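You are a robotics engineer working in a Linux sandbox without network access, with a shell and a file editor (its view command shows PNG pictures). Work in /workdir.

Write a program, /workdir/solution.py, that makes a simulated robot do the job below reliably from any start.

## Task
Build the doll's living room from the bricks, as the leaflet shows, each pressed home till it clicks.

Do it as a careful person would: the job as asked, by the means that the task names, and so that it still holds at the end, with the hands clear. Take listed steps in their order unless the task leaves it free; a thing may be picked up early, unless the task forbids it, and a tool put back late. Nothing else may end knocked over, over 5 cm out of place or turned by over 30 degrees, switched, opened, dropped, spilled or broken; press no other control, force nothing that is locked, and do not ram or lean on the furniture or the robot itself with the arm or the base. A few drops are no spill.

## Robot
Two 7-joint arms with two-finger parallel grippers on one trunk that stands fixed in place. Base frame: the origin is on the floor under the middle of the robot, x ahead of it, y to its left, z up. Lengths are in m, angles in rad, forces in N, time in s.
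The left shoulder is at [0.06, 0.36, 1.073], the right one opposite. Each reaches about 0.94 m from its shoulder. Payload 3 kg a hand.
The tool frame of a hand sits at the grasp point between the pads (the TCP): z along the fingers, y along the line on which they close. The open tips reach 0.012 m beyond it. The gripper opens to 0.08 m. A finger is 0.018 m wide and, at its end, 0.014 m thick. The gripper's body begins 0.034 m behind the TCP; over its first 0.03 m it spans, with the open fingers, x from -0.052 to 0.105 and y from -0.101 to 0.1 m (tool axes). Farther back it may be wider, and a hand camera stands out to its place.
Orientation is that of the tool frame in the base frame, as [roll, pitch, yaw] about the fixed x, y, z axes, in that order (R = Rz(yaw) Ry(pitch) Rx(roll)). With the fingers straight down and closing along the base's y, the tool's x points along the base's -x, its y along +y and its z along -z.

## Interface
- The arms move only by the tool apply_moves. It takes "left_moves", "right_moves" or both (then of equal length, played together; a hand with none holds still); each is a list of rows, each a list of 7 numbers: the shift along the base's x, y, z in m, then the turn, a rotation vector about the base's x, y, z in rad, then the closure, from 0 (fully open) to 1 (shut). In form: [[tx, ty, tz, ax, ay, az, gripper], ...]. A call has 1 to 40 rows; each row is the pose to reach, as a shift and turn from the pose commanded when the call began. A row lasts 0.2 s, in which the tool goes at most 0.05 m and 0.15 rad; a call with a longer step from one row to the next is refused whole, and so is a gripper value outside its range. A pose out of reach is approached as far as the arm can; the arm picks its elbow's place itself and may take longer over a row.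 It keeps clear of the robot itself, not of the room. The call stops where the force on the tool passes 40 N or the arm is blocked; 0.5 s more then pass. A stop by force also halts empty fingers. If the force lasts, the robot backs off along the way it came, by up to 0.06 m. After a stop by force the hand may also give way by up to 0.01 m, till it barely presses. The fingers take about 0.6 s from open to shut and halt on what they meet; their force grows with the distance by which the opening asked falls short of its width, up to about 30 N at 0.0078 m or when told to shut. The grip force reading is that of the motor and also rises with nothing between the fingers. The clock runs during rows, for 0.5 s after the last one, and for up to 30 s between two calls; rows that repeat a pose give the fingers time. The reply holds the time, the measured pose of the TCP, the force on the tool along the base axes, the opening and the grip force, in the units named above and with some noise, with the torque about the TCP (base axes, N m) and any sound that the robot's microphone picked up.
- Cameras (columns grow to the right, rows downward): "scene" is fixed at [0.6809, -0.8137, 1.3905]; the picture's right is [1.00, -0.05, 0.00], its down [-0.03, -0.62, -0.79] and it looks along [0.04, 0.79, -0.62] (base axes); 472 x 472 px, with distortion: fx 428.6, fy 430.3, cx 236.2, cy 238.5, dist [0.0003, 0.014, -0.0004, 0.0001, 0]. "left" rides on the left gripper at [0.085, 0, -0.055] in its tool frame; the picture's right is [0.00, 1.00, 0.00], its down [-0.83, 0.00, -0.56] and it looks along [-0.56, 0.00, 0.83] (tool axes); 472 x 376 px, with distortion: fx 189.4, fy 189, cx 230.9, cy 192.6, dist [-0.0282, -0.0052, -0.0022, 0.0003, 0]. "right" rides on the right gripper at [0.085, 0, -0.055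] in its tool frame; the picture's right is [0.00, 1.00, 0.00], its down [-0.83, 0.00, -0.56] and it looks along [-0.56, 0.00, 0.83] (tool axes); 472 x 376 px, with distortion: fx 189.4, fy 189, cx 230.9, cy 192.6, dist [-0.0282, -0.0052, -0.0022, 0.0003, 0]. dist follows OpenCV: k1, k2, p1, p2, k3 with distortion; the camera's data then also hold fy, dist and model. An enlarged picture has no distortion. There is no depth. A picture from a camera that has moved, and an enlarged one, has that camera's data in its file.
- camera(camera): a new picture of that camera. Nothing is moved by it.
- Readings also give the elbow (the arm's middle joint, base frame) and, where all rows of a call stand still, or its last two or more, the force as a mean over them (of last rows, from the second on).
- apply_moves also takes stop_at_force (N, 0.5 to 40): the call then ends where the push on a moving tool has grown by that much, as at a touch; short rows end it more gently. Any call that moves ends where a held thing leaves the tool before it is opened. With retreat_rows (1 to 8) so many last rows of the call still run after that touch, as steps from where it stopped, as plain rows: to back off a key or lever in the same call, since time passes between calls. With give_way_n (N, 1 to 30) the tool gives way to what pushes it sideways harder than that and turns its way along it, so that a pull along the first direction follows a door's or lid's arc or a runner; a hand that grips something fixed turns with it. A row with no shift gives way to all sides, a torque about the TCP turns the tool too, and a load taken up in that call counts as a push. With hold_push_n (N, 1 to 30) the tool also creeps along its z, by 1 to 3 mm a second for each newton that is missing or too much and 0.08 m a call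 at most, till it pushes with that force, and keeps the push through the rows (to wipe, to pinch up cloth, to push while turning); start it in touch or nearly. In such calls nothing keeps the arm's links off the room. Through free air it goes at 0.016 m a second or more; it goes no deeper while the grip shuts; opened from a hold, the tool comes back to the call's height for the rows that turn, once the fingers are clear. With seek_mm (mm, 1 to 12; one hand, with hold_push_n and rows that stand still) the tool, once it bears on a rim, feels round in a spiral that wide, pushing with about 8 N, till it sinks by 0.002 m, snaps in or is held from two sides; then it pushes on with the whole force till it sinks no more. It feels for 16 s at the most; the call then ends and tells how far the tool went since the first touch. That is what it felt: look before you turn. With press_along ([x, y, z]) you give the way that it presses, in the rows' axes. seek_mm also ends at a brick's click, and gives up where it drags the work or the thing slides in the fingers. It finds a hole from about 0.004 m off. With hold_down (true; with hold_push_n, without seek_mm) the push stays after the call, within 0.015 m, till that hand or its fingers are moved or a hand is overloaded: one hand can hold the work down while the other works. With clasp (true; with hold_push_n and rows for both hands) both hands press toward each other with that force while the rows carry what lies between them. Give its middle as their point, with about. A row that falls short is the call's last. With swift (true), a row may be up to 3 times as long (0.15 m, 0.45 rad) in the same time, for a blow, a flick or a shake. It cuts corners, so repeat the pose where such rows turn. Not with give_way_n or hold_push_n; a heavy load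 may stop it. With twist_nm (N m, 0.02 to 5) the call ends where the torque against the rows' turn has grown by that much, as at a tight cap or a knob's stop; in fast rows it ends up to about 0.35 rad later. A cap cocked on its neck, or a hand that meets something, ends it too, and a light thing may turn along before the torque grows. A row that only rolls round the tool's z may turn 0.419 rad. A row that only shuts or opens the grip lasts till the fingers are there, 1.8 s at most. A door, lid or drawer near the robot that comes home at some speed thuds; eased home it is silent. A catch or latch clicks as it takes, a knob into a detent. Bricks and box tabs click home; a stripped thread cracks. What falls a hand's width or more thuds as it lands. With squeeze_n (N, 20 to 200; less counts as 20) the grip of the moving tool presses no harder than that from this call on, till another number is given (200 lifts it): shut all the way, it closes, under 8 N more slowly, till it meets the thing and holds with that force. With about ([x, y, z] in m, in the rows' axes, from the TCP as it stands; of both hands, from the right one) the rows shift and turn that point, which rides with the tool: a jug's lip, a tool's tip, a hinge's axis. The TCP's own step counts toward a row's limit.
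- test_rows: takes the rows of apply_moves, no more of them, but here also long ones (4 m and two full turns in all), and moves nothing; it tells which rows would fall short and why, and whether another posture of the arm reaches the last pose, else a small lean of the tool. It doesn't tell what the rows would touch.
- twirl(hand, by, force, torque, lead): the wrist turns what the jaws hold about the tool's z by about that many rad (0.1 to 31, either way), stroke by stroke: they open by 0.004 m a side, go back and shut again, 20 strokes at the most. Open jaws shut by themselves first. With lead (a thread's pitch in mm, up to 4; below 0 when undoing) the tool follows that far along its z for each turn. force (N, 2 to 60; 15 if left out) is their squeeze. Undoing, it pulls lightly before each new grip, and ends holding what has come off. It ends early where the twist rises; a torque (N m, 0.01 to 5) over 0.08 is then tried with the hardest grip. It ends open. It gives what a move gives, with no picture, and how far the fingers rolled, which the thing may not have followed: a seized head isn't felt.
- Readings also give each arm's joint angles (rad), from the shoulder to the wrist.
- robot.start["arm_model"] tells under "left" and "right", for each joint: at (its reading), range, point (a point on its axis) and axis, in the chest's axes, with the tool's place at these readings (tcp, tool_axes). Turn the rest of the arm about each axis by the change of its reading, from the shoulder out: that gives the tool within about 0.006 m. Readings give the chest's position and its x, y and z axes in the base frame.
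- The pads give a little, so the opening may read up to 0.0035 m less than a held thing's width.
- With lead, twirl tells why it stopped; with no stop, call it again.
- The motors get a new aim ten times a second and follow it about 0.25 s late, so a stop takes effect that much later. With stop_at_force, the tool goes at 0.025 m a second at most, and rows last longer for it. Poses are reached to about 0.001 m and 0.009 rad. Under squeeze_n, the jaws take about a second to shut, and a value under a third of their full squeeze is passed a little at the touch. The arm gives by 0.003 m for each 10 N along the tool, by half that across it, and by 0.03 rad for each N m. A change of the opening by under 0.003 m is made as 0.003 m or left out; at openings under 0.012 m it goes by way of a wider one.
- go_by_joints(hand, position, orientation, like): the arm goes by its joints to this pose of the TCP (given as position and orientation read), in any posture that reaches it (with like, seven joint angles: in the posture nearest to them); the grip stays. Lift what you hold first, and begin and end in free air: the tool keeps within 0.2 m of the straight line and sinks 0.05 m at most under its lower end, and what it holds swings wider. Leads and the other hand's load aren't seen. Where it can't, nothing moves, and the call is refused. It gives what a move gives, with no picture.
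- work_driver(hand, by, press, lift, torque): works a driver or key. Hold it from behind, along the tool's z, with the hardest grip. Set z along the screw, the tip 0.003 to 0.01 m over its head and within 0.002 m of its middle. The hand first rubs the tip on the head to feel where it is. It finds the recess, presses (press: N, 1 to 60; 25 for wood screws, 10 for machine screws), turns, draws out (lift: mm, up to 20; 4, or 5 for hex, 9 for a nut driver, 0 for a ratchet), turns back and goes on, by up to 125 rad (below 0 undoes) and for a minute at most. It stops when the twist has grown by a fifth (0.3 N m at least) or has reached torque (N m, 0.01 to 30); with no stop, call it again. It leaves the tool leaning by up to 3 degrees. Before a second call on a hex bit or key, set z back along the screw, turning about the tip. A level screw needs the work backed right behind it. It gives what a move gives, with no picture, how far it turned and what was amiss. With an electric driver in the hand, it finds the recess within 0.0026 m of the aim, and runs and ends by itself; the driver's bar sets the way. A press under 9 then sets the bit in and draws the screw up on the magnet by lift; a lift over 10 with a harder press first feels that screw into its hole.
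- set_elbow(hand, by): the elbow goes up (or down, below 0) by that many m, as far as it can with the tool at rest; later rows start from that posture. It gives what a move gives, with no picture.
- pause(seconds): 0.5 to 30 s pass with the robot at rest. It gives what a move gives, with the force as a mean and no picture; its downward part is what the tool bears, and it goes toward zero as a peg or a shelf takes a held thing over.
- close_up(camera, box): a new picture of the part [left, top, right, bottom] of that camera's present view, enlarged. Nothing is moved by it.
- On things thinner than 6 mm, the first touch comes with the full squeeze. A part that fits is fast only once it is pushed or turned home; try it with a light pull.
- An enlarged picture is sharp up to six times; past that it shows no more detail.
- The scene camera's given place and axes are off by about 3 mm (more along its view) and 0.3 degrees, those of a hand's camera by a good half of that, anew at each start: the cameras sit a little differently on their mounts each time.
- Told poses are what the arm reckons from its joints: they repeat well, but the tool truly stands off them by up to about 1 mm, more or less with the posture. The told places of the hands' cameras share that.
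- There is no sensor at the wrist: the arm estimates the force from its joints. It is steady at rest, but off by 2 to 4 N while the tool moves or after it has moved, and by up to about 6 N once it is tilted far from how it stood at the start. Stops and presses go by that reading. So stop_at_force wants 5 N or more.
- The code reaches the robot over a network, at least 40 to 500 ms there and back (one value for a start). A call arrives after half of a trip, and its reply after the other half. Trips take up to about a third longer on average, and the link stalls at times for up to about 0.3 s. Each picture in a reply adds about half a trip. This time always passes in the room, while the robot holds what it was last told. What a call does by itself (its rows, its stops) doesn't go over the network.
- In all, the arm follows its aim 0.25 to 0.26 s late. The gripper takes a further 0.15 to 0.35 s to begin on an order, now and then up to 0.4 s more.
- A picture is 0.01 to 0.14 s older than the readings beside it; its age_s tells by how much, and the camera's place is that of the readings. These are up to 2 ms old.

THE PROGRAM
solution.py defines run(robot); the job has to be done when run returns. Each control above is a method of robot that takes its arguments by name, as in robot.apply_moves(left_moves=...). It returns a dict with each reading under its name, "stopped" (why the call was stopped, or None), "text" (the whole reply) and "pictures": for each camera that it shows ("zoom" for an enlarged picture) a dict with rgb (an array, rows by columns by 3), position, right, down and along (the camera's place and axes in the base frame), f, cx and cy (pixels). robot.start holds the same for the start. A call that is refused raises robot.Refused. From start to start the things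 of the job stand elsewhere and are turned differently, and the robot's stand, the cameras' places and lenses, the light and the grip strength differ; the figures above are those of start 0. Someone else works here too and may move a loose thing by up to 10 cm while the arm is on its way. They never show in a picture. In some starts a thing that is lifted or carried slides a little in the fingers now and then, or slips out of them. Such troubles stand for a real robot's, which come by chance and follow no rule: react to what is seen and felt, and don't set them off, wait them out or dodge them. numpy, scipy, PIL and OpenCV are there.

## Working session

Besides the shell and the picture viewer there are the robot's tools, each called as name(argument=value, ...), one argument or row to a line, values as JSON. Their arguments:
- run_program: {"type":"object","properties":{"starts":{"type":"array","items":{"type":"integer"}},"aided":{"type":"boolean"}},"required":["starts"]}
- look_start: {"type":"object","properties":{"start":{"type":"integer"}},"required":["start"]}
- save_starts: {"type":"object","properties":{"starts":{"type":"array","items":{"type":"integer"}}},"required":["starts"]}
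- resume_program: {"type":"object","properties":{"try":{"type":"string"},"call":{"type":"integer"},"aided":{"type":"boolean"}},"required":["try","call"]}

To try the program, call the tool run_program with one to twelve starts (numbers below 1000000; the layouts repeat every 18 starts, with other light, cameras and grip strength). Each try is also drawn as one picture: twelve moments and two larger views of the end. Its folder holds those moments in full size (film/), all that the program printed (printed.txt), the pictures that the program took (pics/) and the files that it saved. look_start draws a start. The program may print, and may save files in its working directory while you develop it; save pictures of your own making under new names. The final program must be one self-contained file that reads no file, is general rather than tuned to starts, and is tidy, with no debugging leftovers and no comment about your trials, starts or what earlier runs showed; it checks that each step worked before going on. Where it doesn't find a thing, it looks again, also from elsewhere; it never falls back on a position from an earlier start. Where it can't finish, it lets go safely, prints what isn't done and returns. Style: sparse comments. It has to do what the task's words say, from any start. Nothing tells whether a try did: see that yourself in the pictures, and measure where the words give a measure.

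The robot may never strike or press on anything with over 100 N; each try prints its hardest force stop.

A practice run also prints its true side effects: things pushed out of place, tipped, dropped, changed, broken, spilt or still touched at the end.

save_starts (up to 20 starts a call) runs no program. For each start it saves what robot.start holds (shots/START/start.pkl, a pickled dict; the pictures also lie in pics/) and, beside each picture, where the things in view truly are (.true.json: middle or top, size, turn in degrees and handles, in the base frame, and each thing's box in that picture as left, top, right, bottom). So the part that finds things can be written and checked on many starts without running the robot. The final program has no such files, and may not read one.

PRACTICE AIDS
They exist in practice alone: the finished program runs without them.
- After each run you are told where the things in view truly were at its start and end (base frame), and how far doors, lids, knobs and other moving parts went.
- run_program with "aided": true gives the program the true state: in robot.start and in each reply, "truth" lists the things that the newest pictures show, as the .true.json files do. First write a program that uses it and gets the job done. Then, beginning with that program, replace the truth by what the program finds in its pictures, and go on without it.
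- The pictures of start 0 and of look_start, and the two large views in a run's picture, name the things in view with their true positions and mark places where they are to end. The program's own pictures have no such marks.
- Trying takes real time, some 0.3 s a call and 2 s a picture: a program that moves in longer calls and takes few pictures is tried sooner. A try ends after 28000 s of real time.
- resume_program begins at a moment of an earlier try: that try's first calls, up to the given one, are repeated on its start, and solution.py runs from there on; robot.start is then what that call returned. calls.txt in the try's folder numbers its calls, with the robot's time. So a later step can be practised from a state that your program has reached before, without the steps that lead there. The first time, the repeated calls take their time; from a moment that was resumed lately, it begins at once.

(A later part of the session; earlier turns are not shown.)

```bash
cd /workdir && wc -l src/* && cat build.sh && cat debug_tail.py && cat src/60_job.py
```

```text
  174 src/10_geometry.py
  266 src/20_vision.py
  259 src/30_colour.py
  165 src/35_stray.py
  213 src/40_hand.py
  194 src/50_scene.py
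  724 src/60_job.py
 1995 total
#!/bin/bash
cd /workdir; cat src/10* > lib.py; for f in src/20* src/30*; do printf '\n\n' >> lib.py; cat $f >> lib.py; done; cat src/35* src/[4-9]* >> lib.py
if [ "$1" = final ]; then cp lib.py solution.py; else cat lib.py debug_tail.py > solution.py; fi
python3 -c "import solution"


import time as _time, pickle as _pickle, traceback as _tb
_LOG = []
_STATE = []
_T = [0.0, 0]
def _log(*a):
    _LOG.append('%6.1f #%d ' % (_T[0], _T[1]) + ' '.join(str(x) for x in a))
def _six(T):
    return '[%s | %s]' % (' '.join('%.2f' % v for v in T[:3, 3] * 1000), ' '.join('%.2f' % v for v in np.degrees(turn_of(T))))
class _Spy:
    def __init__(self, robot):
        self._r = robot; self.start = robot.start; self.Refused = robot.Refused
    def __getattr__(self, name):
        f = getattr(self._r, name)
        def g(**kw):
            r = f(**kw); _T[1] += 1
            _T[0] = r.get('time_s', _T[0])
            extra = [l for l in r['text'].split('\n') if l.startswith(('heard', 'stopped')) or 'short' in l or 'reach' in l]
            if name == 'apply_moves':
                h = 'left' if 'left_moves' in kw else 'right'; rows = kw[h + '_moves']
                _log('  mv', h[0], len(rows), np.round(np.array(rows[-1][:3]) * 1000, 1), np.round(np.degrees(rows[-1][3:6]), 1), '->', r[h + '_position'], 'F', r[h + '_contact_force'], 'o', r[h + '_opening'], r[h + '_grasp_force'], {k: v for k, v in kw.items() if 'moves' not in k} or '', extra or '')
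            else:
                _log('  ' + name, kw, extra or '')
            return r
        return g
_fit = fit
def fit(view, parts, guess, sigma, *a, **k):
    T, s = _fit(view, parts, guess, sigma, *a, **k)
    import sys
    who = sys._getframe(1).f_code.co_name
    if who not in ('identify', 'find'): _log('    fit', who, parts[0][0].name, _six(inverse(guess) @ T), '%.2f' % s)
    return T, s
_cm = colour_misfit
def colour_misfit(*a):
    v = _cm(*a); _log('    misfit %.4f' % v); return v
_sm = solve_mount
def solve_mount(*a):
    v = _sm(*a); _log('    mount', _six(v[0]), '%.2f' % v[1], 'floor %.4f' % a[2]); return v
def _wrap(cls, name, before=None, after=None):
    f = getattr(cls, name)
    def g(self, *a, **k):
        if before: _log(name, before(self, *a))
        try:
            v = f(self, *a, **k)
        except Setback as e:
            if not hasattr(e, 'told'): e.told = 1; _log('SETBACK in', name, e)
            raise
        if after: _log('   ', name, '=>', after(self, v, *a))
        return v
    setattr(cls, name, g)
_wrap(Builder, 'add', lambda s, k, seat: '======== %d %s %s' % (20 - len(s.todo), k.name, _six(seat)))
_wrap(Builder, 'pick', lambda s, k, g: '%s %s cost %.2f final %s gap %.3f heading %.0f tilt %.0f' % (g.hand.name, _six(g.piece.T), g.cost, g.final, g.gap, np.degrees(g.hand.heading(g.tool)), np.degrees(tilt_of(g.tool @ DOWN))))
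_wrap(Builder, 'slide_plate', lambda s, v: '%s from %s' % (v, _six(s.scene.plate)), lambda s, r, v: _six(s.scene.plate))
for _n in ('turn_over', 'reopen', 'put_down', 'set_on', 'recover', 'calibrate', 'take_stock', 'retrieve', 'clear_away', 'make_fast', 'check_model', 'survey', 'withdraw'): _wrap(Builder, _n, lambda s, *a: '')
_wrap(Hand, 'seek', lambda s: '', lambda s, v: v)
_wrap(Hand, 'press', lambda s, *a: str(a), lambda s, v, *a: v)
_wrap(Scene, 'see_load', None, lambda s, v, h, view: '%s %s' % (v, _six(grip_on(h.load.kind) @ h.load.T)))
_wrap(Builder, 'line_up', None, lambda s, v, h, f: 'off ' + _six(inverse(s.scene.plate @ f) @ h.pose @ h.load.T))
_wrap(Builder, 'contact', None, lambda s, v, *a: v[0].name + _six(v[1] @ DOWN))
_wrap(Scene, 'see_seat', None, lambda s, v, *a: None if v is None else _six(v))
_wrap(Scene, 'identify', None, lambda s, v, h, view, p: '%s %.0f %.0f %.0f z %.1f d %.1f %.2f' % (v[0].kind.name, v[0].T[0, 3] * 1000, v[0].T[1, 3] * 1000, np.degrees(yaw_of(v[0].T)), (v[0].T[2, 3] - s.floor) * 1000, apart(p.T, v[0].T) * 1000, v[1]))
_wrap(Builder, 'locate', lambda s, k, p: '%s %s' % (k.name, p.round(3)), lambda s, v, *a: v and _six(v.T))
_wrap(Builder, 'any_grasp', None, lambda s, g, p: g and '%s cost %.2f w %.3f gap %.3f heading %.0f lean %.0f held %s' % (g.hand.name, g.cost, g.width, g.gap, np.degrees(g.hand.heading(g.tool)), np.degrees(np.arcsin(g.tool[2, 0])), _six(inverse(g.tool) @ p.T)))
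_wrap(Builder, 'counter_grasp', None, lambda s, g, *a: '%s cost %.2f w %.3f heading %.0f held %s' % (g.hand.name, g.cost, g.width, np.degrees(g.hand.heading(g.tool)), _six(inverse(g.piece.T) @ g.tool @ DOWN)))
_wrap(Scene, 'see_shift', None, lambda s, v, *a: (v * 1000).round(1))
_HUNTS = []
_find = Hunt.find
def _find2(self):
    t = _time.time(); v = _find(self); _log('    hunt', _six(v[0]), 'tilt %.0f z %.1f score %.2f worth %.2f t %.0f' % (np.degrees(tilt_of(v[0])), (v[0][2, 3] - self.floor) * 1000, v[1], v[2], _time.time() - t))
    _HUNTS.append(dict(calls=[s['call'] for s in _STATE[-3:]], kind=self.kind.name, place=self.place, found=v)); return v
Hunt.find = _find2
INJECT = 0.8
_RNG = np.random.default_rng()
_bring = Builder.bring
_DONE = {}
def _bring2(self, hand, seat):
    n = len(self.todo)
    if _DONE.get(n, 0) < 1 and _RNG.random() < INJECT * (0.25 if n > 14 else 0.6):
        _DONE[n] = _DONE.get(n, 0) + 1
        kind, held, width = hand.load
        frame = self.way_round(hand, kind, seat, inverse(held), width + 0.008)
        goal = raised(self.hovering(hand, frame), self.safe_height(hand))
        hand.rise(self.safe_height(hand))
        mode = _RNG.choice(['path', 'seat', 'any', 'tilt'], p=[0.4, 0.1, 0.3, 0.2] if kind.height == BRICK else [0.5, 0.15, 0.35, 0])
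        if mode == 'any':
            goal = hand.within_reach(level((*carry(self.scene.plate, (_RNG.uniform(max(-0.075, 0.69 - self.scene.plate[0, 3]), 0.075), hand.side * _RNG.uniform(-0.03, 0.11), 0))[:2], goal[2, 3]), -hand.side * _RNG.uniform(0, 3)) @ DOWN)
        if mode == 'tilt':
            goal = upright((0.8, 0.2 * hand.side, self.scene.floor + 0.075), -hand.side * _RNG.uniform(1.9, 2.6)) @ pose(turn=(0, 1.1, 0))
            goal = hand.within_reach(goal); hand.travel(raised(goal, self.scene.floor + 0.15), self.scene.floor + 0.15)
        poses = hand.path(goal, 0.04)
        far = [i for i, T in enumerate(poses) if apart(T, goal) < 0.16]
        cut = len(poses) - 1 if mode != 'path' else max(_RNG.choice(far) - 2, 0)
        poses = (poses + [goal] * 3)[:cut + 4]
        if len(poses) > 22:
            hand.play(poses[:-12]); cut -= len(poses) - 12; poses = poses[-12:]
        rows = [[*(T[:3, 3] - hand.aim[:3, 3]), *turn_of(T @ inverse(hand.aim)), 1 if i < cut else 1 - min(width + 0.014, 0.08) / FULL_GAP] for i, T in enumerate(poses)]
        hand.read(hand.robot.apply_moves(**{hand.name + '_moves': np.array(rows).tolist()}))
        hand.aim = hand.pose; hand.set_gap(0)
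        _log('INJECTED', mode)
        raise Setback('injected drop')
    _DONE[n] = 1
    return _bring(self, hand, seat)
Builder.bring = _bring2
_mend = Builder.mend
_MISS = _RNG.integers(0, 60)
def _mend2(self):
    if INJECT and len(self.todo) == _MISS:
        _log('INJECTED missed click'); self.ear.fast -= 1
    _mend(self)
Builder.mend = _mend2
_look = Hand.look
_B = []
def _look2(self, *a, **k):
    v = _look(self, *a, **k); s = _B[0].scene
    _STATE.append(dict(call=_T[1], hand=self.name, fix=self.fix, lift=self.lift, pose=self.pose, opening=self.opening, balance=self.balance, load=self.load and (self.load.kind.name, *self.load[1:]), plate=s.plate, floor=s.floor, mat=s.mat, n=len(s.parts), loose=[(p.kind.name, *p[1:]) for p in s.loose]))
    return v
Hand.look = _look2
_init = Builder.__init__
def _init2(self, robot):
    _B.append(self); _init(self, robot)
Builder.__init__ = _init2
_run = run
def run(robot):
    np.set_printoptions(suppress=True, linewidth=200)
    t = _time.time()
    try:
        _run(_Spy(robot))
    except Exception:
        _log(_tb.format_exc()); print(_tb.format_exc()[-500:])
    print('clicks', _B[0].ear.fast, 'pulled', _B[0].pulled.round(3))
    open('log.txt', 'w').write('\n'.join(_LOG) + '\n'); _pickle.dump(_STATE, open('state.pkl', 'wb')); _pickle.dump(_HUNTS, open('hunts.pkl', 'wb'))
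    print('sim %.0f real %.0f' % (_T[0], _time.time() - t))


LEANS = np.radians([0, 12, 22, 32, 42])
BACK_LEANS = np.radians([-20, -10])
SPREAD = 0.066
HOVER = STUD_H + 0.0015
ATTEMPTS = 10
Grasp = namedtuple("Grasp", "cost hand piece tool width gap final")
Load = namedtuple("Load", "kind T width")
Seating = namedtuple("Seating", "hand frame fast")


def seat_of(kind, row, column, bricks):
    return pose(((row + (kind.nx - BASE.nx) / 2) * PITCH, ((BASE.ny - kind.ny) / 2 - column) * PITCH, FLAT + bricks * BRICK))


def tips_at(position, heading, lean=0.0):
    """The tool's pose with the lowest edge of its fingertips at the height of position."""
    return level(np.add(position, (0, 0, TIP * np.cos(lean) + 0.009 * abs(np.sin(lean)))), heading) @ DOWN @ pose(turn=(0, lean, 0))


def grip_on(kind, lean=0.0):
    """The tool's pose in the frame of a piece that it grips across the piece's x."""
    return tips_at((0, 0, 0.0025 if kind.height == FLAT else 0.008), -np.pi / 2, lean)


def tips_on(kind):
    return tips_at((0, 0, full_height(kind)), -np.pi / 2)


def quarter_turn(quarters):
    return level((0, 0, 0), quarters * np.pi / 2)


def laying(kind, held):
    """The tool's pose that lays a held piece on the plane z = 0, as nearly upright as the tool can lean."""
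    leans = np.linspace(BACK_LEANS[0], LEANS[-1], 32)
    tool = min((tips_at((0, 0, 0.001), 0, lean) for lean in leans), key=lambda tool: tilt_of(tool @ held))
    return shifted(tool, (0, 0, max(-carry(tool @ held, hull_points(kind))[:, 2].min(), 0)))


def topsy_turvy(held):
    """Whether a piece's top faces away from the hand that holds it."""
    return tilt_of(held) < 0.4


def pinches(piece):
    """The ways to get a piece in any pose between the pads, as cost, tool and width, the best first."""
    kind, T = piece
    points, normals = skin(kind, 0.002)
    areas = np.linalg.norm(normals, axis=1)
    middle, found = T @ pose((0, 0, kind.height / 2)), []
    axis = T[:2, 2] if kind.round else T[:2, np.argmin(np.abs(T[2, :2]))]
    for turn, lean in itertools.product(np.radians(np.arange(0, 360, 15)), (*BACK_LEANS, *LEANS)):
        centred = upright(middle[:3, 3], np.arctan2(axis[1], axis[0]) + turn) @ pose(turn=(0, lean, 0))
        held = inverse(centred) @ T
        p, facing = carry(held, points), normals @ held[1, :3] / areas
        tilt = 1.2 if topsy_turvy(held) else tilt_of(laying(kind, held) @ held)
        for ahead, up in itertools.product(spread(max(np.ptp(p[:, 0]) / 2 - 0.008, 0), 0.005), np.arange(0, 0.044, 0.0015)):
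            tool = shifted(centred @ pose((ahead, 0, 0)), (0, 0, up))
            x, y, z = (p - (ahead, 0, 0) - up * centred[2, :3]).T
            swept = (np.abs(x) < 0.009) & (z < TIP)
            if not swept.any() or z.min() < -0.03:
                continue
            low, high = y[swept].min(), y[swept].max()
            touching = [swept & (z > -0.007) & side for side in ((y < low + 0.003) & (facing < -0.6), (y > high - 0.003) & (facing > 0.6))]
            hold = min(areas[side].sum() for side in touching)
            if hold > 3e-5:
                skew = np.arccos(min(np.abs(facing[side]).max() for side in touching).clip(0, 1))
                cost = tilt * (5 + 20 * np.ptp(p[:, 0])) + 4 * skew + abs(lean) + 40 * abs(ahead) - 20 * up - np.log(min(hold, 2e-4))
                found.append((cost, tool @ pose((0, (low + high) / 2, 0)), high - low))
    return sorted(found, key=lambda pinch: pinch[0])


class Builder:
    def __init__(self, robot):
        self.ear = Ear()
        self.hands = [Hand(robot, "left", self.ear), Hand(robot, "right", self.ear)]
        self.scene = Scene()
        self.todo = [(kind, seat_of(kind, *place)) for _, kind, *place in LEAFLET]
        self.active = None
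        self.seating = None
        self.ruled_out = []
        self.pulled = np.zeros(3)

    # Getting about

    def safe_height(self, hand, *goals):
        hull = carry(hand.load.T, hull_points(hand.load.kind)) if hand.load else np.zeros((1, 3))
        return self.scene.top() + max(TIP, *(-(hull @ T[2, :3]).min() for T in (hand.pose, *goals))) + 0.012

    def travel(self, hand, goal, above=None):
        """Takes the hand to goal, or to so much over the safe height above it."""
        if self.active not in (None, hand):
            self.park(self.active)
        self.active, height = hand, self.safe_height(hand, goal)
        hand.travel(goal if above is None else raised(goal, height + above), height)

    def park(self, hand):
        hand.gap = 0 if hand.load else FULL_GAP
        hand.travel(upright((0.6, 0.42 * hand.side, self.scene.floor + 0.24), hand.heading(hand.aim)), self.safe_height(hand))

    def look_outs(self, hands):
        for (x, y), hand in itertools.product(LOOK_OUTS, hands):
            self.travel(hand, hand.within_reach(upright((x, y * hand.side, self.scene.floor + 0.23), 0)))
            view = hand.look()
            hand.balance = mat_colour(view)
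            yield hand, view

    def find_plate(self, sights):
        """The first of these pictures that shows the plate."""
        for hand, view in sights:
            if self.scene.see_plate(hand, view):
                return view
        raise Setback("the base plate is not to be seen")

    def take_stock(self, hand):
        """Brings plate and pieces up to date, from here if the plate shows."""
        self.scene.scan(hand, self.find_plate(itertools.chain([(hand, hand.look())], self.look_outs([hand]))))

    # Before building

    def survey(self, hand):
        view = self.find_plate(self.look_outs([hand]))
        self.scene.widen_mat(hand, view)
        self.scene.scan(hand, view)

    def calibrate(self, hand):
        """Measures the camera's mount on the plate, from three sides and by touch."""
        scene = self.scene
        self.make_reachable(hand, *next(job for job in self.todo if job[1][1, 3] * hand.side > 0))
        cameras, sightings = [], []
        for heading in (-np.pi, -np.pi / 2, 0):
            place = scene.plate[:3, 3] + (-0.01, 0.02 * hand.side, 0.12)
            self.travel(hand, hand.within_reach(upright(place, heading * hand.side)))
            view = hand.look(scene.plate[:3, 3], 0.13)
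            if not scene.track_plate(hand, view, scene.plate, FREE):
                raise Setback("the base plate has moved")
            cameras.append(view.told)
            sightings.append(inverse(view.frame) @ scene.plate)
        _, spot = self.contact([hand], np.zeros(3))
        floor = scene.plate[2, 3] + self.touch_studs(hand, level(scene.plate[:3, 3], yaw_of(scene.plate)) @ spot)
        hand.rise(self.safe_height(hand))
        fix, misfit = solve_mount(cameras, sightings, floor)
< truncated lines 291-566 >
... pose that leaves the fingers room, if there is one."""
        scene, options = self.scene, pinches(piece)
        others = [solid for solid in scene.built() + scene.lying() if apart(solid.frame, piece.T) < 0.3]
        hands = sorted(self.hands, key=lambda hand: hand is not self.active)
        grasps = []
        for spare, room in ((0.007, 0.003), (0.004, 0.001)):
            for (cost, tool, width), hand in itertools.product(options, hands):
                if width + 2 * spare > FULL_GAP or not hand.reaches(tool) or hand.side * tool[1, 3] < -0.15:
                    continue
                points = np.vstack([hand_points(tool, gap) for gap in (width, width + 2 * spare)])
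                if points[:, 2].min() > scene.floor + 0.002 and clearance(points + (0, 0, room - 0.0007), others) > room:
                    grasps.append(Grasp(cost - 100 * spare, hand, piece, tool, width, width + 2 * spare, False))
                    break
        return min(grasps, key=lambda grasp: grasp.cost, default=None)

    def counter_grasp(self, taker, giver):
        """The best grasp, from its top, of the piece that the other hand holds out."""
        piece, grasps = Piece(giver.load.kind, giver.pose @ giver.load.T), []
        for cost, relative, width in pinches(Piece(piece.kind, np.eye(4))):
            tool, gap = piece.T @ relative, width + 0.014
            if gap <= FULL_GAP and taker.reaches(tool) and all(
                    clearance(hand_points(tool, opening), giver.cover()) > 0.004 for opening in (width, gap)):
                grasps.append(Grasp(cost + 0.2 * abs(taker.heading(tool) - taker.mid_heading(tool)), taker, piece, tool, width, gap, False))
                if cost > grasps[0].cost:
                    break
        if not grasps:
            raise Setback(f"the {piece.kind.name} can't be handed over")
        return min(grasps, key=lambda grasp: grasp.cost)

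    def turn_over(self, giver):
        """Passes a piece to the other hand, fingers facing fingers, so that its top comes up; returns that hand."""
        taker, height, back = self.hands[giver.side > 0], self.scene.floor + 0.2, pose((0, 0, -0.04))
        giver.rise(height)
        try:
            giver.travel(pose((0.72, 0, height), (-giver.side * np.pi / 2, 0, 0)) @ DOWN, height)
            self.scene.see_load(giver, giver.look(giver.pose[:3, 3], 0.08))
            grasp = self.counter_grasp(taker, giver)
            taker.gap = grasp.gap
            for tool in (grasp.tool @ back @ back @ back, grasp.tool @ back):
                taker.move(tool)
            self.close_on(grasp, 0.004)
            self.release(giver)
            self.active = taker
        finally:
            for hand in (giver, taker):
                hand.move(hand.aim @ back, 0.015)
            self.park(self.hands[self.active.side > 0])
            self.active.move(upright((0.72, 0.15 * self.active.side, height), self.active.heading(self.active.aim)))
        return taker

    def retrieve(self):
        """Finds the latest stray piece and, unless it stands on the mat ready to be taken, moves it nearer to that."""
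        scene, kind = self.scene, self.scene.strays[-1].kind
        piece = next(filter(None, (self.locate(kind, place) for place in self.whereabouts(scene.strays[-1]))), None)
        if piece is None:
            scene.strays.pop()
            return
        standing = Piece(kind, scene.on_floor(piece.T))
        if tilt_of(piece.T) < 0.1 and piece.T[2, 3] < scene.floor + 0.004 and self.grasps([standing]):
            scene.strays.pop()
            scene.loose.append(standing)
            return
        scene.strays[-1] = piece
        grasp = self.any_grasp(piece)
        if grasp is None:
            self.clear_away([other for other in scene.loose if near(other, [piece], 0.1)])
            return
        grasp.hand.gap = grasp.gap
        self.travel(grasp.hand, grasp.tool, 0)
        shift = scene.see_shift(grasp.hand, piece)
        self.take(grasp._replace(piece=Piece(kind, shifted(piece.T, shift)), tool=shifted(grasp.tool, shift)), 0.35 * grasp.width)
        scene.strays.pop()
        self.put_down(self.turn_over(grasp.hand) if topsy_turvy(grasp.hand.load.T) else grasp.hand, sure=False)

    # Pressing it home

    def way_round(self, hand, kind, seat, tool, gap):
        """Of the turns that look the same, the one with room for the tool and the camera on the hand's own side."""
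        options = []
        for quarters in range(0, 4, 1 if kind.nx == kind.ny else 2):
            turned = seat @ quarter_turn(quarters)
            there = self.scene.plate @ shifted(turned, (0, 0, STUD_H)) @ tool
            room = clearance(hand_points(there, gap), self.scene.built() + self.scene.lying())
            turn = abs(hand.heading(there) + hand.side * np.pi / 2)
            options.append((turn + 10 * (room < 0.001) + 20 * (not hand.reaches(there)), turned))
        return min(options, key=lambda option: option[0])[1]

    def aside(self, kind, seat):
        """A small shift that keeps a piece off its neighbours on the way down."""
        shift = np.zeros(3)
        for other, frame in self.scene.parts:
            between = seat[:3, 3] - frame[:3, 3]
            gaps = np.abs(between[:2]) - half_size(kind) - half_size(other)
            if abs(between[2]) < 0.001 and gaps.min() < -0.002 < gaps.max() < 0.002:
                shift[gaps.argmax()] = 0.0018 * np.sign(between[gaps.argmax()])
        return shift

    def hovering(self, hand, frame, aside=(0, 0, 0)):
        return self.scene.plate @ shifted(frame, np.add(aside, (0, 0, HOVER))) @ inverse(hand.load.T)

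    def check_load(self, hand, view):
        kind = hand.load.kind
        if not self.scene.see_load(hand, view):
            raise Setback(f"the {kind.name} is not seen in the fingers")
        slid = grip_on(kind) @ hand.load.T
        if abs(slid[1, 3]) > 0.007 or abs(slid[2, 3]) > 0.0013 + 0.2 * kind.height or tilt_of(slid) > 0.12:
            raise Setback(f"the {kind.name} has slid in the fingers")

    def bring(self, hand, seat):
        """Carries the piece to just over its studs; returns the seat, turned as the piece will go on."""
        scene, (kind, held, width) = self.scene, hand.load
        frame, aside = self.way_round(hand, kind, seat, inverse(held), width + 0.008), self.aside(kind, seat)
        self.travel(hand, self.hovering(hand, frame, aside), 0)
        view = hand.look((scene.plate @ frame)[:3, 3], 0.11)
        self.check_load(hand, view)
        if not scene.track_plate(hand, view, scene.plate, least=0.6):
            raise Setback("the base plate has moved")
        self.travel(hand, self.hovering(hand, frame, aside), 0)
        if hand.feel(self.hovering(hand, frame, aside)):
            raise Setback(f"the {kind.name} met something on the way down")
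        return frame

    def line_up(self, hand, frame):
        """Sets the piece square over its studs by close pictures; returns how high it then hangs."""
        scene, kind = self.scene, hand.load.kind
        for allowed in np.linspace(0.0004, 0.0011, 10):
            view = hand.look(carry(hand.pose @ hand.load.T, (0, 0, kind.height / 2)), 0.07)
            self.check_load(hand, view)
            if not scene.track_plate(hand, view, scene.plate, shift=0.003, yaw=0.02, least=0.68):
                raise Setback("the base plate is not seen plainly")
            seat = scene.plate @ frame
            off = inverse(seat) @ hand.pose @ hand.load.T
            askew = abs(yaw_of(off)) > 0.006 + allowed / 0.1
            if tilt_of(off) > 0.012 + allowed / 0.06:
                hand.aim = hand.pose
                hand.move(shifted(self.hovering(hand, frame), (0, 0, 0.001)), 0.002)
            elif askew or np.linalg.norm(off[:2, 3]) > allowed:
                shift = (0, 0, HOVER) - off[:3, 3]
                hand.nudge(seat[:3, :3] @ (shift * (1, 1, abs(shift[2]) > 0.0009)), -yaw_of(off) * askew)
            else:
                return off[2, 3]
        raise Setback(f"the {kind.name} can't be lined up")

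    def set_on(self, hand, seat):
        """Puts the piece on its studs and presses; it is let go only once it has entered them."""
        frame, kind = self.bring(hand, seat), hand.load.kind
        height = self.line_up(hand, frame)
        fast = self.ear.fast
        self.seating = Seating(hand, frame, fast)
        entered = hand.press(height - 0.0028, 17) or self.ear.fast > fast or hand.seek()
        # Beside a tile the fingertips come down on studs, so it is pressed home from on top.
        if self.ear.fast == fast and kind.studs:
            entered |= hand.press(0, 33)
        if self.ear.fast == fast and not entered:
            self.seating = None
            raise Setback(f"the {kind.name} does not go onto its studs")
        self.release(hand)

    def inspect(self, hand, kind, frame):
        """The pose of the piece relative to its seat, or None if it isn't seen there from two sides."""
        for turn, height in ((0, 0.03), (0.7, 0.05)):
            tool = self.scene.plate @ frame @ level((0, 0, height), turn * hand.side) @ grip_on(kind)
            hand.rise(tool[2, 3])
            hand.gap = max(hand.gap, 0.04)
            if apart(tool, hand.pose) > 0.02 or turn:
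                self.travel(hand, tool)
            elif hand.opening < 0.01:
                hand.set_gap(hand.gap)
            off = self.scene.see_seat(hand, kind, frame)
            if off is not None:
                return off
        return None

    def press_top(self, hand, kind, frame):
        hand.set_gap(0)
        hand.move(shifted(self.scene.plate @ frame @ tips_on(kind), (0, 0, 0.007)), 0.01)
        hand.press(0.004, 34)

    def make_fast(self, kind, seat):
        """Sees that the piece that was set on is home, and presses it on top if not."""
        hand, frame, fast = self.seating
        for presses_left in (2, 1, 0):
            off = self.inspect(hand, kind, frame)
            centred = off is not None and np.linalg.norm(off[:2, 3]) < 0.002
            sunk = centred and off[2, 3] < 0.0014 and tilt_of(off) < 0.045
            if not (centred and presses_left) or (sunk and self.ear.fast > fast):
                break
            self.press_top(hand, kind, frame)
        self.seating = None
        if self.ear.fast <= fast and not sunk:
            self.scene.strays.append(Piece(kind, self.scene.plate @ frame))
            raise Setback(f"the {kind.name} did not go home")
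        self.scene.parts.append((kind, seat))

    def add(self, kind, seat):
        if self.seating is None:
            self.set_on(self.fetch(kind, seat), seat)
        self.make_fast(kind, seat)

    def reopen(self, kind, seat):
        """Puts a built piece back on the list, as one that has just been set on."""
        hand = self.hands[0 if seat[1, 3] > 0 else 1]
        self.make_reachable(hand, kind, seat)
        self.scene.parts = [part for part in self.scene.parts if part[1] is not seat]
        self.todo.insert(0, (kind, seat))
        self.seating = Seating(hand, self.way_round(hand, kind, seat, tips_on(kind), 0), self.ear.fast)

    def add_next(self):
        self.persist(self.add, *self.todo[0])
        self.todo.pop(0)

    def mend(self):
        """If fewer pieces are fast than are built, presses on the topmost, the latest first, till that is made good."""
        for part in reversed(self.scene.topmost()):
            if self.ear.fast < len(self.scene.parts) - 1:
                self.persist(self.reopen, *part)
                self.add_next()
        self.ear.fast = len(self.scene.parts) - 1

    # The whole job

    def get_clear(self, hand):
        """Lifts the hand clear, looks at how things stand and puts down what it still holds."""
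        scene = self.scene
        if hand.load and (self.seating or hand.opening < hand.load.width - 0.005):
            if not self.seating:
                scene.strays.append(Piece(hand.load.kind, hand.pose @ hand.load.T))
            self.release(hand)
        hand.rise(self.safe_height(hand))
        hand.move(hand.within_reach(raised(hand.aim, scene.floor + 0.15)), 0.02)
        if len(scene.mat):
            self.take_stock(hand)
        if hand.load:
            self.put_down(hand, sure=False)

    def recover(self):
        self.get_clear(self.active)
        for _ in range(5):
            if self.scene.strays:
                self.retrieve()
        self.scene.strays.clear()

    def persist(self, step, *arguments):
        """Does a step, starting it anew after each setback."""
        for attempt in range(1, ATTEMPTS + 1):
            try:
                if attempt > 1:
                    self.recover()
                return step(*arguments)
            except Setback as setback:
                if attempt == ATTEMPTS:
                    raise
                print("trying again:", setback)

    def check_model(self):
        scene, hand = self.scene, self.active
        hand.gap = FULL_GAP
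        self.travel(hand, hand.within_reach(upright(scene.plate[:3, 3] + (-0.01, 0, 0.14), 0)))
        view = hand.look(scene.plate[:3, 3], 0.13)
        if not scene.track_plate(hand, view, scene.plate):
            raise Setback("the model is not seen where it was built")
        for kind in scene.unseen_parts(hand, view):
            print("not seen in its place:", kind.name)

    def build(self):
        for hand in self.hands:
            self.park(hand)
        for step, hand in itertools.product((self.survey, self.calibrate), self.hands):
            self.persist(step, hand)
        while self.todo:
            self.add_next()
            self.mend()
        if np.linalg.norm(self.pulled) > 0.035 and not self.in_the_way(-self.pulled):
            with contextlib.suppress(Setback):
                self.slide_plate(-self.pulled)
        self.persist(self.check_model)

    def let_go(self, hand):
        """Sets what the hand still holds on whatever is below it."""
        if hand.load:
            hand.feel(shifted(hand.aim, (0, 0, self.scene.floor - hand.aim[2, 3])))
            self.release(hand)

    def withdraw(self):
        """Leaves the hands empty and clear, as far as that can be done."""
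        for hand in sorted(self.hands, key=lambda hand: hand is not self.active):
            for step in ([self.get_clear] if hand.load else []) + [self.let_go, self.park]:
                try:
                    step(hand)
                except (Setback, hand.robot.Refused) as trouble:
                    print("while withdrawing:", trouble)


def run(robot):
    builder = Builder(robot)
    try:
        builder.build()
    except (Setback, robot.Refused) as trouble:
        print("stopped:", trouble)
    finally:
        builder.withdraw()
    if builder.todo:
        print(f"not built: the last {len(builder.todo)} pieces of the leaflet, from the {builder.todo[0][0].name} on")
    else:
        print("the living room is built")
```

```bash
cd /workdir && sed -n 135,430p src/60_job.py
```

```text
            self.travel(hand, hand.within_reach(upright(place, heading * hand.side)))
            view = hand.look(scene.plate[:3, 3], 0.13)
            if not scene.track_plate(hand, view, scene.plate, FREE):
                raise Setback("the base plate has moved")
            cameras.append(view.told)
            sightings.append(inverse(view.frame) @ scene.plate)
        _, spot = self.contact([hand], np.zeros(3))
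        floor = scene.plate[2, 3] + self.touch_studs(hand, level(scene.plate[:3, 3], yaw_of(scene.plate)) @ spot)
        hand.rise(self.safe_height(hand))
        fix, misfit = solve_mount(cameras, sightings, floor)
        if misfit > 3.5:
            raise Setback("the views of the base plate disagree")
        hand.adjust(fix, scene.floor - floor)

    # Sliding the plate

    def serves(self, plate, hand, kind, seat):
        """Whether this hand can press the piece home with the plate there."""
        return hand.slack(plate @ seat @ grip_on(kind)) > 0 and self.scene.inset((plate @ seat)[:2, 3]) > 0.016

    def likely_hand(self, kind, seat):
        sides = {np.sign(p.T[1, 3] - self.scene.plate[1, 3]) for p in self.scene.loose if p.kind == kind}
        side = sides.pop() if len(sides) == 1 else np.sign(seat[1, 3])
        return self.hands[0 if side > 0 else 1]

    def in_the_way(self, shift):
        """The loose pieces that the plate would come too near on this slide."""
        rim = carry(self.scene.plate, at_height(grid(half_size(BASE), 0.008), 0))
        swept = np.vstack([rim + share * shift for share in (0.5, 1)])
        return [piece for piece, solid in zip(self.scene.loose, self.scene.lying())
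                if clearance(swept, [solid]) < np.clip(clearance(rim, [solid]) - 0.002, 0.004, 0.012)]

    def make_reachable(self, hand, kind, seat):
        """Slides the plate, if it has to, to where this piece and as many of the next as can be are in reach."""
        scene = self.scene
        jobs = [(hand, kind, seat)] + [(self.likely_hand(*job), *job) for job in self.todo[1:]]

        def worth(shift):
            corners = [shifted(scene.plate, shift + 0.004 * np.array(d)) for d in ((1, 1, 0), (1, -1, 0), (-1, 0, 0))]
            served = itertools.takewhile(lambda job: all(self.serves(plate, *job) for plate in corners), jobs)
            return len(list(served)) - 20 * np.linalg.norm(shift + self.pulled)

        for _ in range(5):
            if self.serves(scene.plate, hand, kind, seat):
                return
            shifts = [s for s in grid((0.22, 0.15, 0), 0.01) if self.serves(shifted(scene.plate, s), hand, kind, seat)
                      and scene.inset((scene.plate[:3, 3] + s)[:2]) > 0.022]
            if not shifts:
                break
            shift = next((s for s in sorted(shifts, key=worth, reverse=True) if not self.in_the_way(s)), None)
            if shift is None:
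                self.clear_away(self.in_the_way(min(shifts, key=np.linalg.norm)))
            else:
                self.slide_plate(shift)
        raise Setback("the base plate can't be brought within reach")

    def contact(self, hands, shift):
        """A hand and its pose, in the plate's frame, with the spread fingers on free studs and able to follow shift."""
        scene, options = self.scene, []
        for hand, along, across, heading, lean in itertools.product(
                hands, spread(0.032, 0.032), spread(0.048, PITCH), (0, np.pi), LEANS[:-1]):
            spot = tips_at((along, across, full_height(BASE)), heading, lean)
            tool = scene.on_floor(scene.plate) @ spot
            if all(hand.reaches(T) and scene.inset(T[:2, 3]) > 0.016 for T in (tool, shifted(tool, shift))):
                turn = abs(hand.heading(tool) - hand.heading(hand.pose))
                options.append((20 * abs(across) + 40 * abs(along) + 12 * lean + 0.1 * turn + 0.5 * (hand is not self.active), hand, spot))
        for _, hand, spot in sorted(options, key=lambda option: option[0]):
            points = hand_points(scene.on_floor(scene.plate) @ spot, SPREAD)
            if clearance(points, scene.built()[1:] + scene.lying()) > 0.004:
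                return hand, spot
        raise Setback("the base plate is out of reach")

    def touch_studs(self, hand, tool):
        """Sets the spread fingers on the plate's studs; returns how much higher than expected they are felt."""
        hand.gap = SPREAD
        self.travel(hand, tool, 0)
        if not hand.feel(shifted(tool, (0, 0, -0.009))) or abs(hand.pose[2, 3] - tool[2, 3]) > 0.007:
            raise Setback("the base plate is not felt where it was seen")
        return hand.pose[2, 3] - tool[2, 3] - 0.0003

    def slide_plate(self, shift):
        scene = self.scene
        hand, spot = self.contact(self.hands, shift)
        goal = shifted(scene.plate, shift)
        self.watch_plate(hand, spot)
        shift = (goal - scene.plate)[:3, 3] * (1, 1, 0)
        self.touch_studs(hand, scene.on_floor(scene.plate) @ spot)
        hand.move(shifted(hand.aim, shift), 0.008, hold_push_n=6, press_along=[0, 0, -1])
        hand.rise(self.safe_height(hand))
        scene.plate = goal
        self.pulled += shift
        self.watch_plate(hand, spot)

    def watch_plate(self, hand, spot):
        """Finds the plate from above a spot on it."""
        expected = self.scene.plate
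        hand.gap = SPREAD
        self.travel(hand, self.scene.on_floor(expected) @ spot, 0.03)
        self.take_stock(hand)
        if apart(expected, self.scene.plate) > 0.015:
            raise Setback("the base plate has moved")

    # Fetching a piece

    def best_grasp(self, hand, piece):
        kind, others = piece.kind, self.scene.built() + self.scene.lying(but=piece)
        others = [solid for solid in others if apart(solid.frame, piece.T) < 0.3]
        grasps = []
        for quarters, lean, spare in itertools.product(range(4), LEANS, (0.008, 0.004)):
            T = level(piece.T[:3, 3], yaw_of(piece.T)) @ quarter_turn(quarters)
            tool, width = T @ grip_on(kind, lean), 2 * half_size(kind)[quarters % 2]
            if width + 2 * spare > FULL_GAP or not hand.reaches(tool):
                continue
            room = clearance(hand_points(tool, width + 2 * spare), others)
            if room > 0.001:
                square = quarters % 2 == 0 or kind.nx == kind.ny
                final = square and lean == 0
                cost = (3 * (not final) + 2 * lean + 150 * (0.008 - spare) + 300 * max(0.004 - room, 0)
                        + 0.1 * abs(hand.heading(tool) + hand.side * np.pi / 2) + 0.05 * abs(hand.heading(tool) - hand.heading(hand.pose)))
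                grasps.append(Grasp(cost, hand, piece._replace(T=T if square else level(T[:3, 3], yaw_of(piece.T))), tool, width, width + 2 * spare, final))
        return min(grasps, key=lambda grasp: grasp.cost, default=None)

    def grasps(self, pieces):
        return list(filter(None, (self.best_grasp(hand, piece) for piece in pieces for hand in self.hands)))

    def choose(self, kind, seat):
        """The handiest grasp of a piece of this kind, looking around if none is known."""
        scene, sights = self.scene, self.look_outs(self.hands)

        def cost(grasp):
            across = grasp.hand.side * (grasp.tool[1, 3] - scene.plate[1, 3]) < 0
            return (grasp.cost + 20 * (grasp.piece.kind != kind) + 6 * (grasp.hand.side * seat[1, 3] < 0) + 4 * across
                    + apart(grasp.tool, scene.plate))

        while True:
            known = [piece for piece in scene.loose
                     if piece.kind == kind or (alike(piece.kind, kind) and not near(piece, self.ruled_out, 0.01))]
            grasps = self.grasps(known)
            if grasps:
                return min(grasps, key=cost)
            hand, view = next(sights, (None, None))
            if hand is None:
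                break
            scene.widen_mat(hand, view)
            scene.see_plate(hand, view)
            scene.scan(hand, view)
        stray = next((piece for piece in known if piece.kind == kind), Piece(kind, scene.plate))
        scene.forget(*stray)
        scene.strays.append(stray)
        raise Setback(f"no {kind.name} is to be had")

    def pick(self, kind, grasp):
        """Looks again from close above, then takes the piece; returns the grasp as it was made."""
        hand, scene = grasp.hand, self.scene
        for height in (0.055, 0.08, 0.04, 0.1):
            hand.gap = grasp.gap
            self.travel(hand, shifted(grasp.tool, (0, 0, height)), 0)
            sharp = scene.scan(hand, hand.look())
            there = [piece for piece in scene.loose if alike(piece.kind, kind) and near(piece, [grasp.piece], 0.03)]
            if not there:
                raise Setback(f"the {kind.name} is no longer there")
            piece = min(there, key=lambda piece: apart(piece.T, grasp.piece.T))
            if not near(piece, sharp, 0.001):
                continue
            if piece.kind != kind:
                self.ruled_out.append(piece)
                raise Setback(f"that is no {kind.name}")
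            grasp = self.best_grasp(hand, piece)
            if grasp is None:
                raise Setback(f"the {kind.name} can't be gripped")
            if np.linalg.norm(turn_of(grasp.tool @ inverse(hand.pose))) < 0.35:
                self.take(grasp)
                scene.forget(*piece)
                return grasp
        scene.forget(*piece)
        scene.strays.append(Piece(kind, piece.T))
        raise Setback(f"the {kind.name} is not seen plainly")

    def take(self, grasp, give=0.004):
        hand, (kind, T) = grasp.hand, grasp.piece
        hand.gap = grasp.gap
        hand.move(raised(grasp.tool, max(carry(T, hull_points(kind))[:, 2].max(), T[2, 3] + BRICK + STUD_H) + TIP + 0.008), 0.02)
        self.close_on(grasp, give)

    def close_on(self, grasp, give):
        """Goes the last bit and shuts; the piece may measure so much less than the grasp's width."""
        hand, (kind, T) = grasp.hand, grasp.piece
        if hand.feel(grasp.tool):
            if (inverse(grasp.tool) @ hand.pose)[2, 3] < -0.002:
                raise Setback("the fingers met something on the way")
            hand.nudge(-0.001 * grasp.tool[:3, 2])
        hand.set_gap(0)
        if not -give < hand.opening - grasp.width < 0.003:
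            hand.set_gap(grasp.gap)
            raise Setback(f"the grip on the {kind.name} missed")
        held = inverse(hand.here()) @ T
        hand.load = Load(kind, shifted(held, (0, -carry(held, (0, 0, kind.height / 2))[1], 0)), hand.opening)

    def release(self, hand):
        hand.set_gap(hand.load.width + 0.0085)
        hand.load = None

    def free_spot(self, hand):
        """The tool's pose at a roomy place nearby where its load can be put down and, if possible, taken up upright."""
        scene, (kind, held, width) = self.scene, hand.load
        laid, others, size = laying(kind, held), scene.built() + scene.lying(), half_size(kind).mean()
        spots = grid((0.36, 0.6, 0), 0.012) + (*hand.pose[:2, 3], scene.floor)
        insets = np.array([scene.inset(spot) for spot in spots]) - half_size(kind).max()
        rooms = np.minimum.reduce([insets + 0.01, distances(spots, scene.lying()) - size, (distances(spots, scene.built()) - size) / 2.5])
        options = []
        for spot, room in zip(spots[rooms > 0.005], rooms[rooms > 0.005]):
            cost = np.linalg.norm(spot[:2] - hand.pose[:2, 3]) + 15 * max(0.03 - room, 0) + (hand.slack(upright(spot, 0)) < 0.005)
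            options += [(cost + 0.06 * abs(turn), spot, turn) for turn in spread(np.pi, np.pi / 4)]
        shadow = carry(laid @ held, skin(kind, 0.008)[0]) * (1, 1, 0)
        for _, spot, turn in sorted(options, key=lambda option: option[0]):
            place = level(spot, hand.heading(hand.aim) + turn)
            if (hand.reaches(place @ laid) and clearance(carry(place, shadow), others) > 0.006
                    and clearance(hand_points(place @ laid, width + 0.01), others) > 0.004):
                return place @ laid
        raise Setback("there is no free place on the mat")

    def put_down(self, hand, sure=True):
        """Lays the held piece on the mat; unless it is sure to stand there, it is listed as a stray."""
        for _ in range(3):
            self.travel(hand, self.free_spot(hand), 0.02)
            view = hand.look()
            self.scene.see_load(hand, view)
            self.scene.scan(hand, view)
            tool = self.free_spot(hand)
            if apart(tool, hand.pose) < 0.03 and abs(hand.heading(tool) - hand.heading(hand.pose)) < 0.1:
                break
        self.travel(hand, tool, 0)
        hand.feel(shifted(tool, (0, 0, -0.002)))
        if hand.pose[2, 3] > tool[2, 3] + 0.006:
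            raise Setback("the place on the mat is not free")
        (self.scene.loose if sure else self.scene.strays).append(Piece(hand.load.kind, tool @ hand.load.T))
        self.release(hand)
        hand.rise(self.safe_height(hand))

    def clear_away(self, pieces):
        """Carries one of these pieces to a free place."""
        grasp = min(self.grasps(pieces), key=lambda grasp: grasp.cost, default=None)
        if grasp is None:
            raise Setback("what is in the way can't be gripped")
        self.pick(grasp.piece.kind, grasp)
        self.put_down(grasp.hand)

    def fetch(self, kind, seat):
        """Returns a hand that holds the piece upright and can reach its seat."""
        for _ in range(4):
            grasp = self.choose(kind, seat)
            if grasp.final:
                self.make_reachable(grasp.hand, kind, seat)
            if self.pick(kind, grasp).final and grasp.final:
                return grasp.hand
            self.put_down(grasp.hand)
        raise Setback(f"the {kind.name} can't be gripped upright")

    # Getting back a piece that has gone astray

    def whereabouts(self, stray):
        """Places to look: where a picture shows the piece's colour unaccounted for, and where it was last."""
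        scene, tried = self.scene, []
        self.active.rise(scene.floor + 0.15)
        for hand, view in itertools.chain([(self.active, self.active.look())], self.look_outs(self.hands)):
            scene.see_plate(hand, view)
            for place in (scene.plan(hand, view).strangest(stray.kind.colour, scene.known(), stray.T[:3, 3]), stray.T[:3, 3]):
                if place is not None and all(np.linalg.norm((place - other)[:2]) > 0.025 for other in tried):
                    tried.append(place)
                    yield place

    def locate(self, kind, place):
        """The piece as it lies near place, seen from three sides; None if it isn't there."""
        scene, hand = self.scene, self.hands[0 if place[1] > 0.04 * -self.active.side else 1]
        hunt = Hunt(kind, place, scene.known(), scene.floor)
        hand.gap = FULL_GAP
        for heading in sorted(np.array([0, -np.pi / 2, -np.pi]) * hand.side, reverse=hand.heading(hand.aim) > -hand.side * np.pi / 2):
            self.travel(hand, hand.within_reach(upright(hunt.place + (0, 0, 0.13), heading)))
            view = hand.look(hunt.place + (0, 0, BRICK), 0.12)
            scene.align(hand, view)
            hunt.add(view, scene.plan(hand, view), hand.cover())
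        T, score, worth = hunt.find()
        return Piece(kind, T) if score > 0.45 and worth > 0.1 else None

    def any_grasp(self, piece):
        """The best grasp of a piece in any pose that leaves the fingers room, if there is one."""
        scene, options = self.scene, pinches(piece)
        others = [solid for solid in scene.built() + scene.lying() if apart(solid.frame, piece.T) < 0.3]
        hands = sorted(self.hands, key=lambda hand: hand is not self.active)
        grasps = []
        for spare, room in ((0.007, 0.003), (0.004, 0.001)):
            for (cost, tool, width), hand in itertools.product(options, hands):
                if width + 2 * spare > FULL_GAP or not hand.reaches(tool) or hand.side * tool[1, 3] < -0.15:
                    continue
                points = np.vstack([hand_points(tool, gap) for gap in (width, width + 2 * spare)])
                if points[:, 2].min() > scene.floor + 0.002 and clearance(points + (0, 0, room - 0.0007), others) > room:
```

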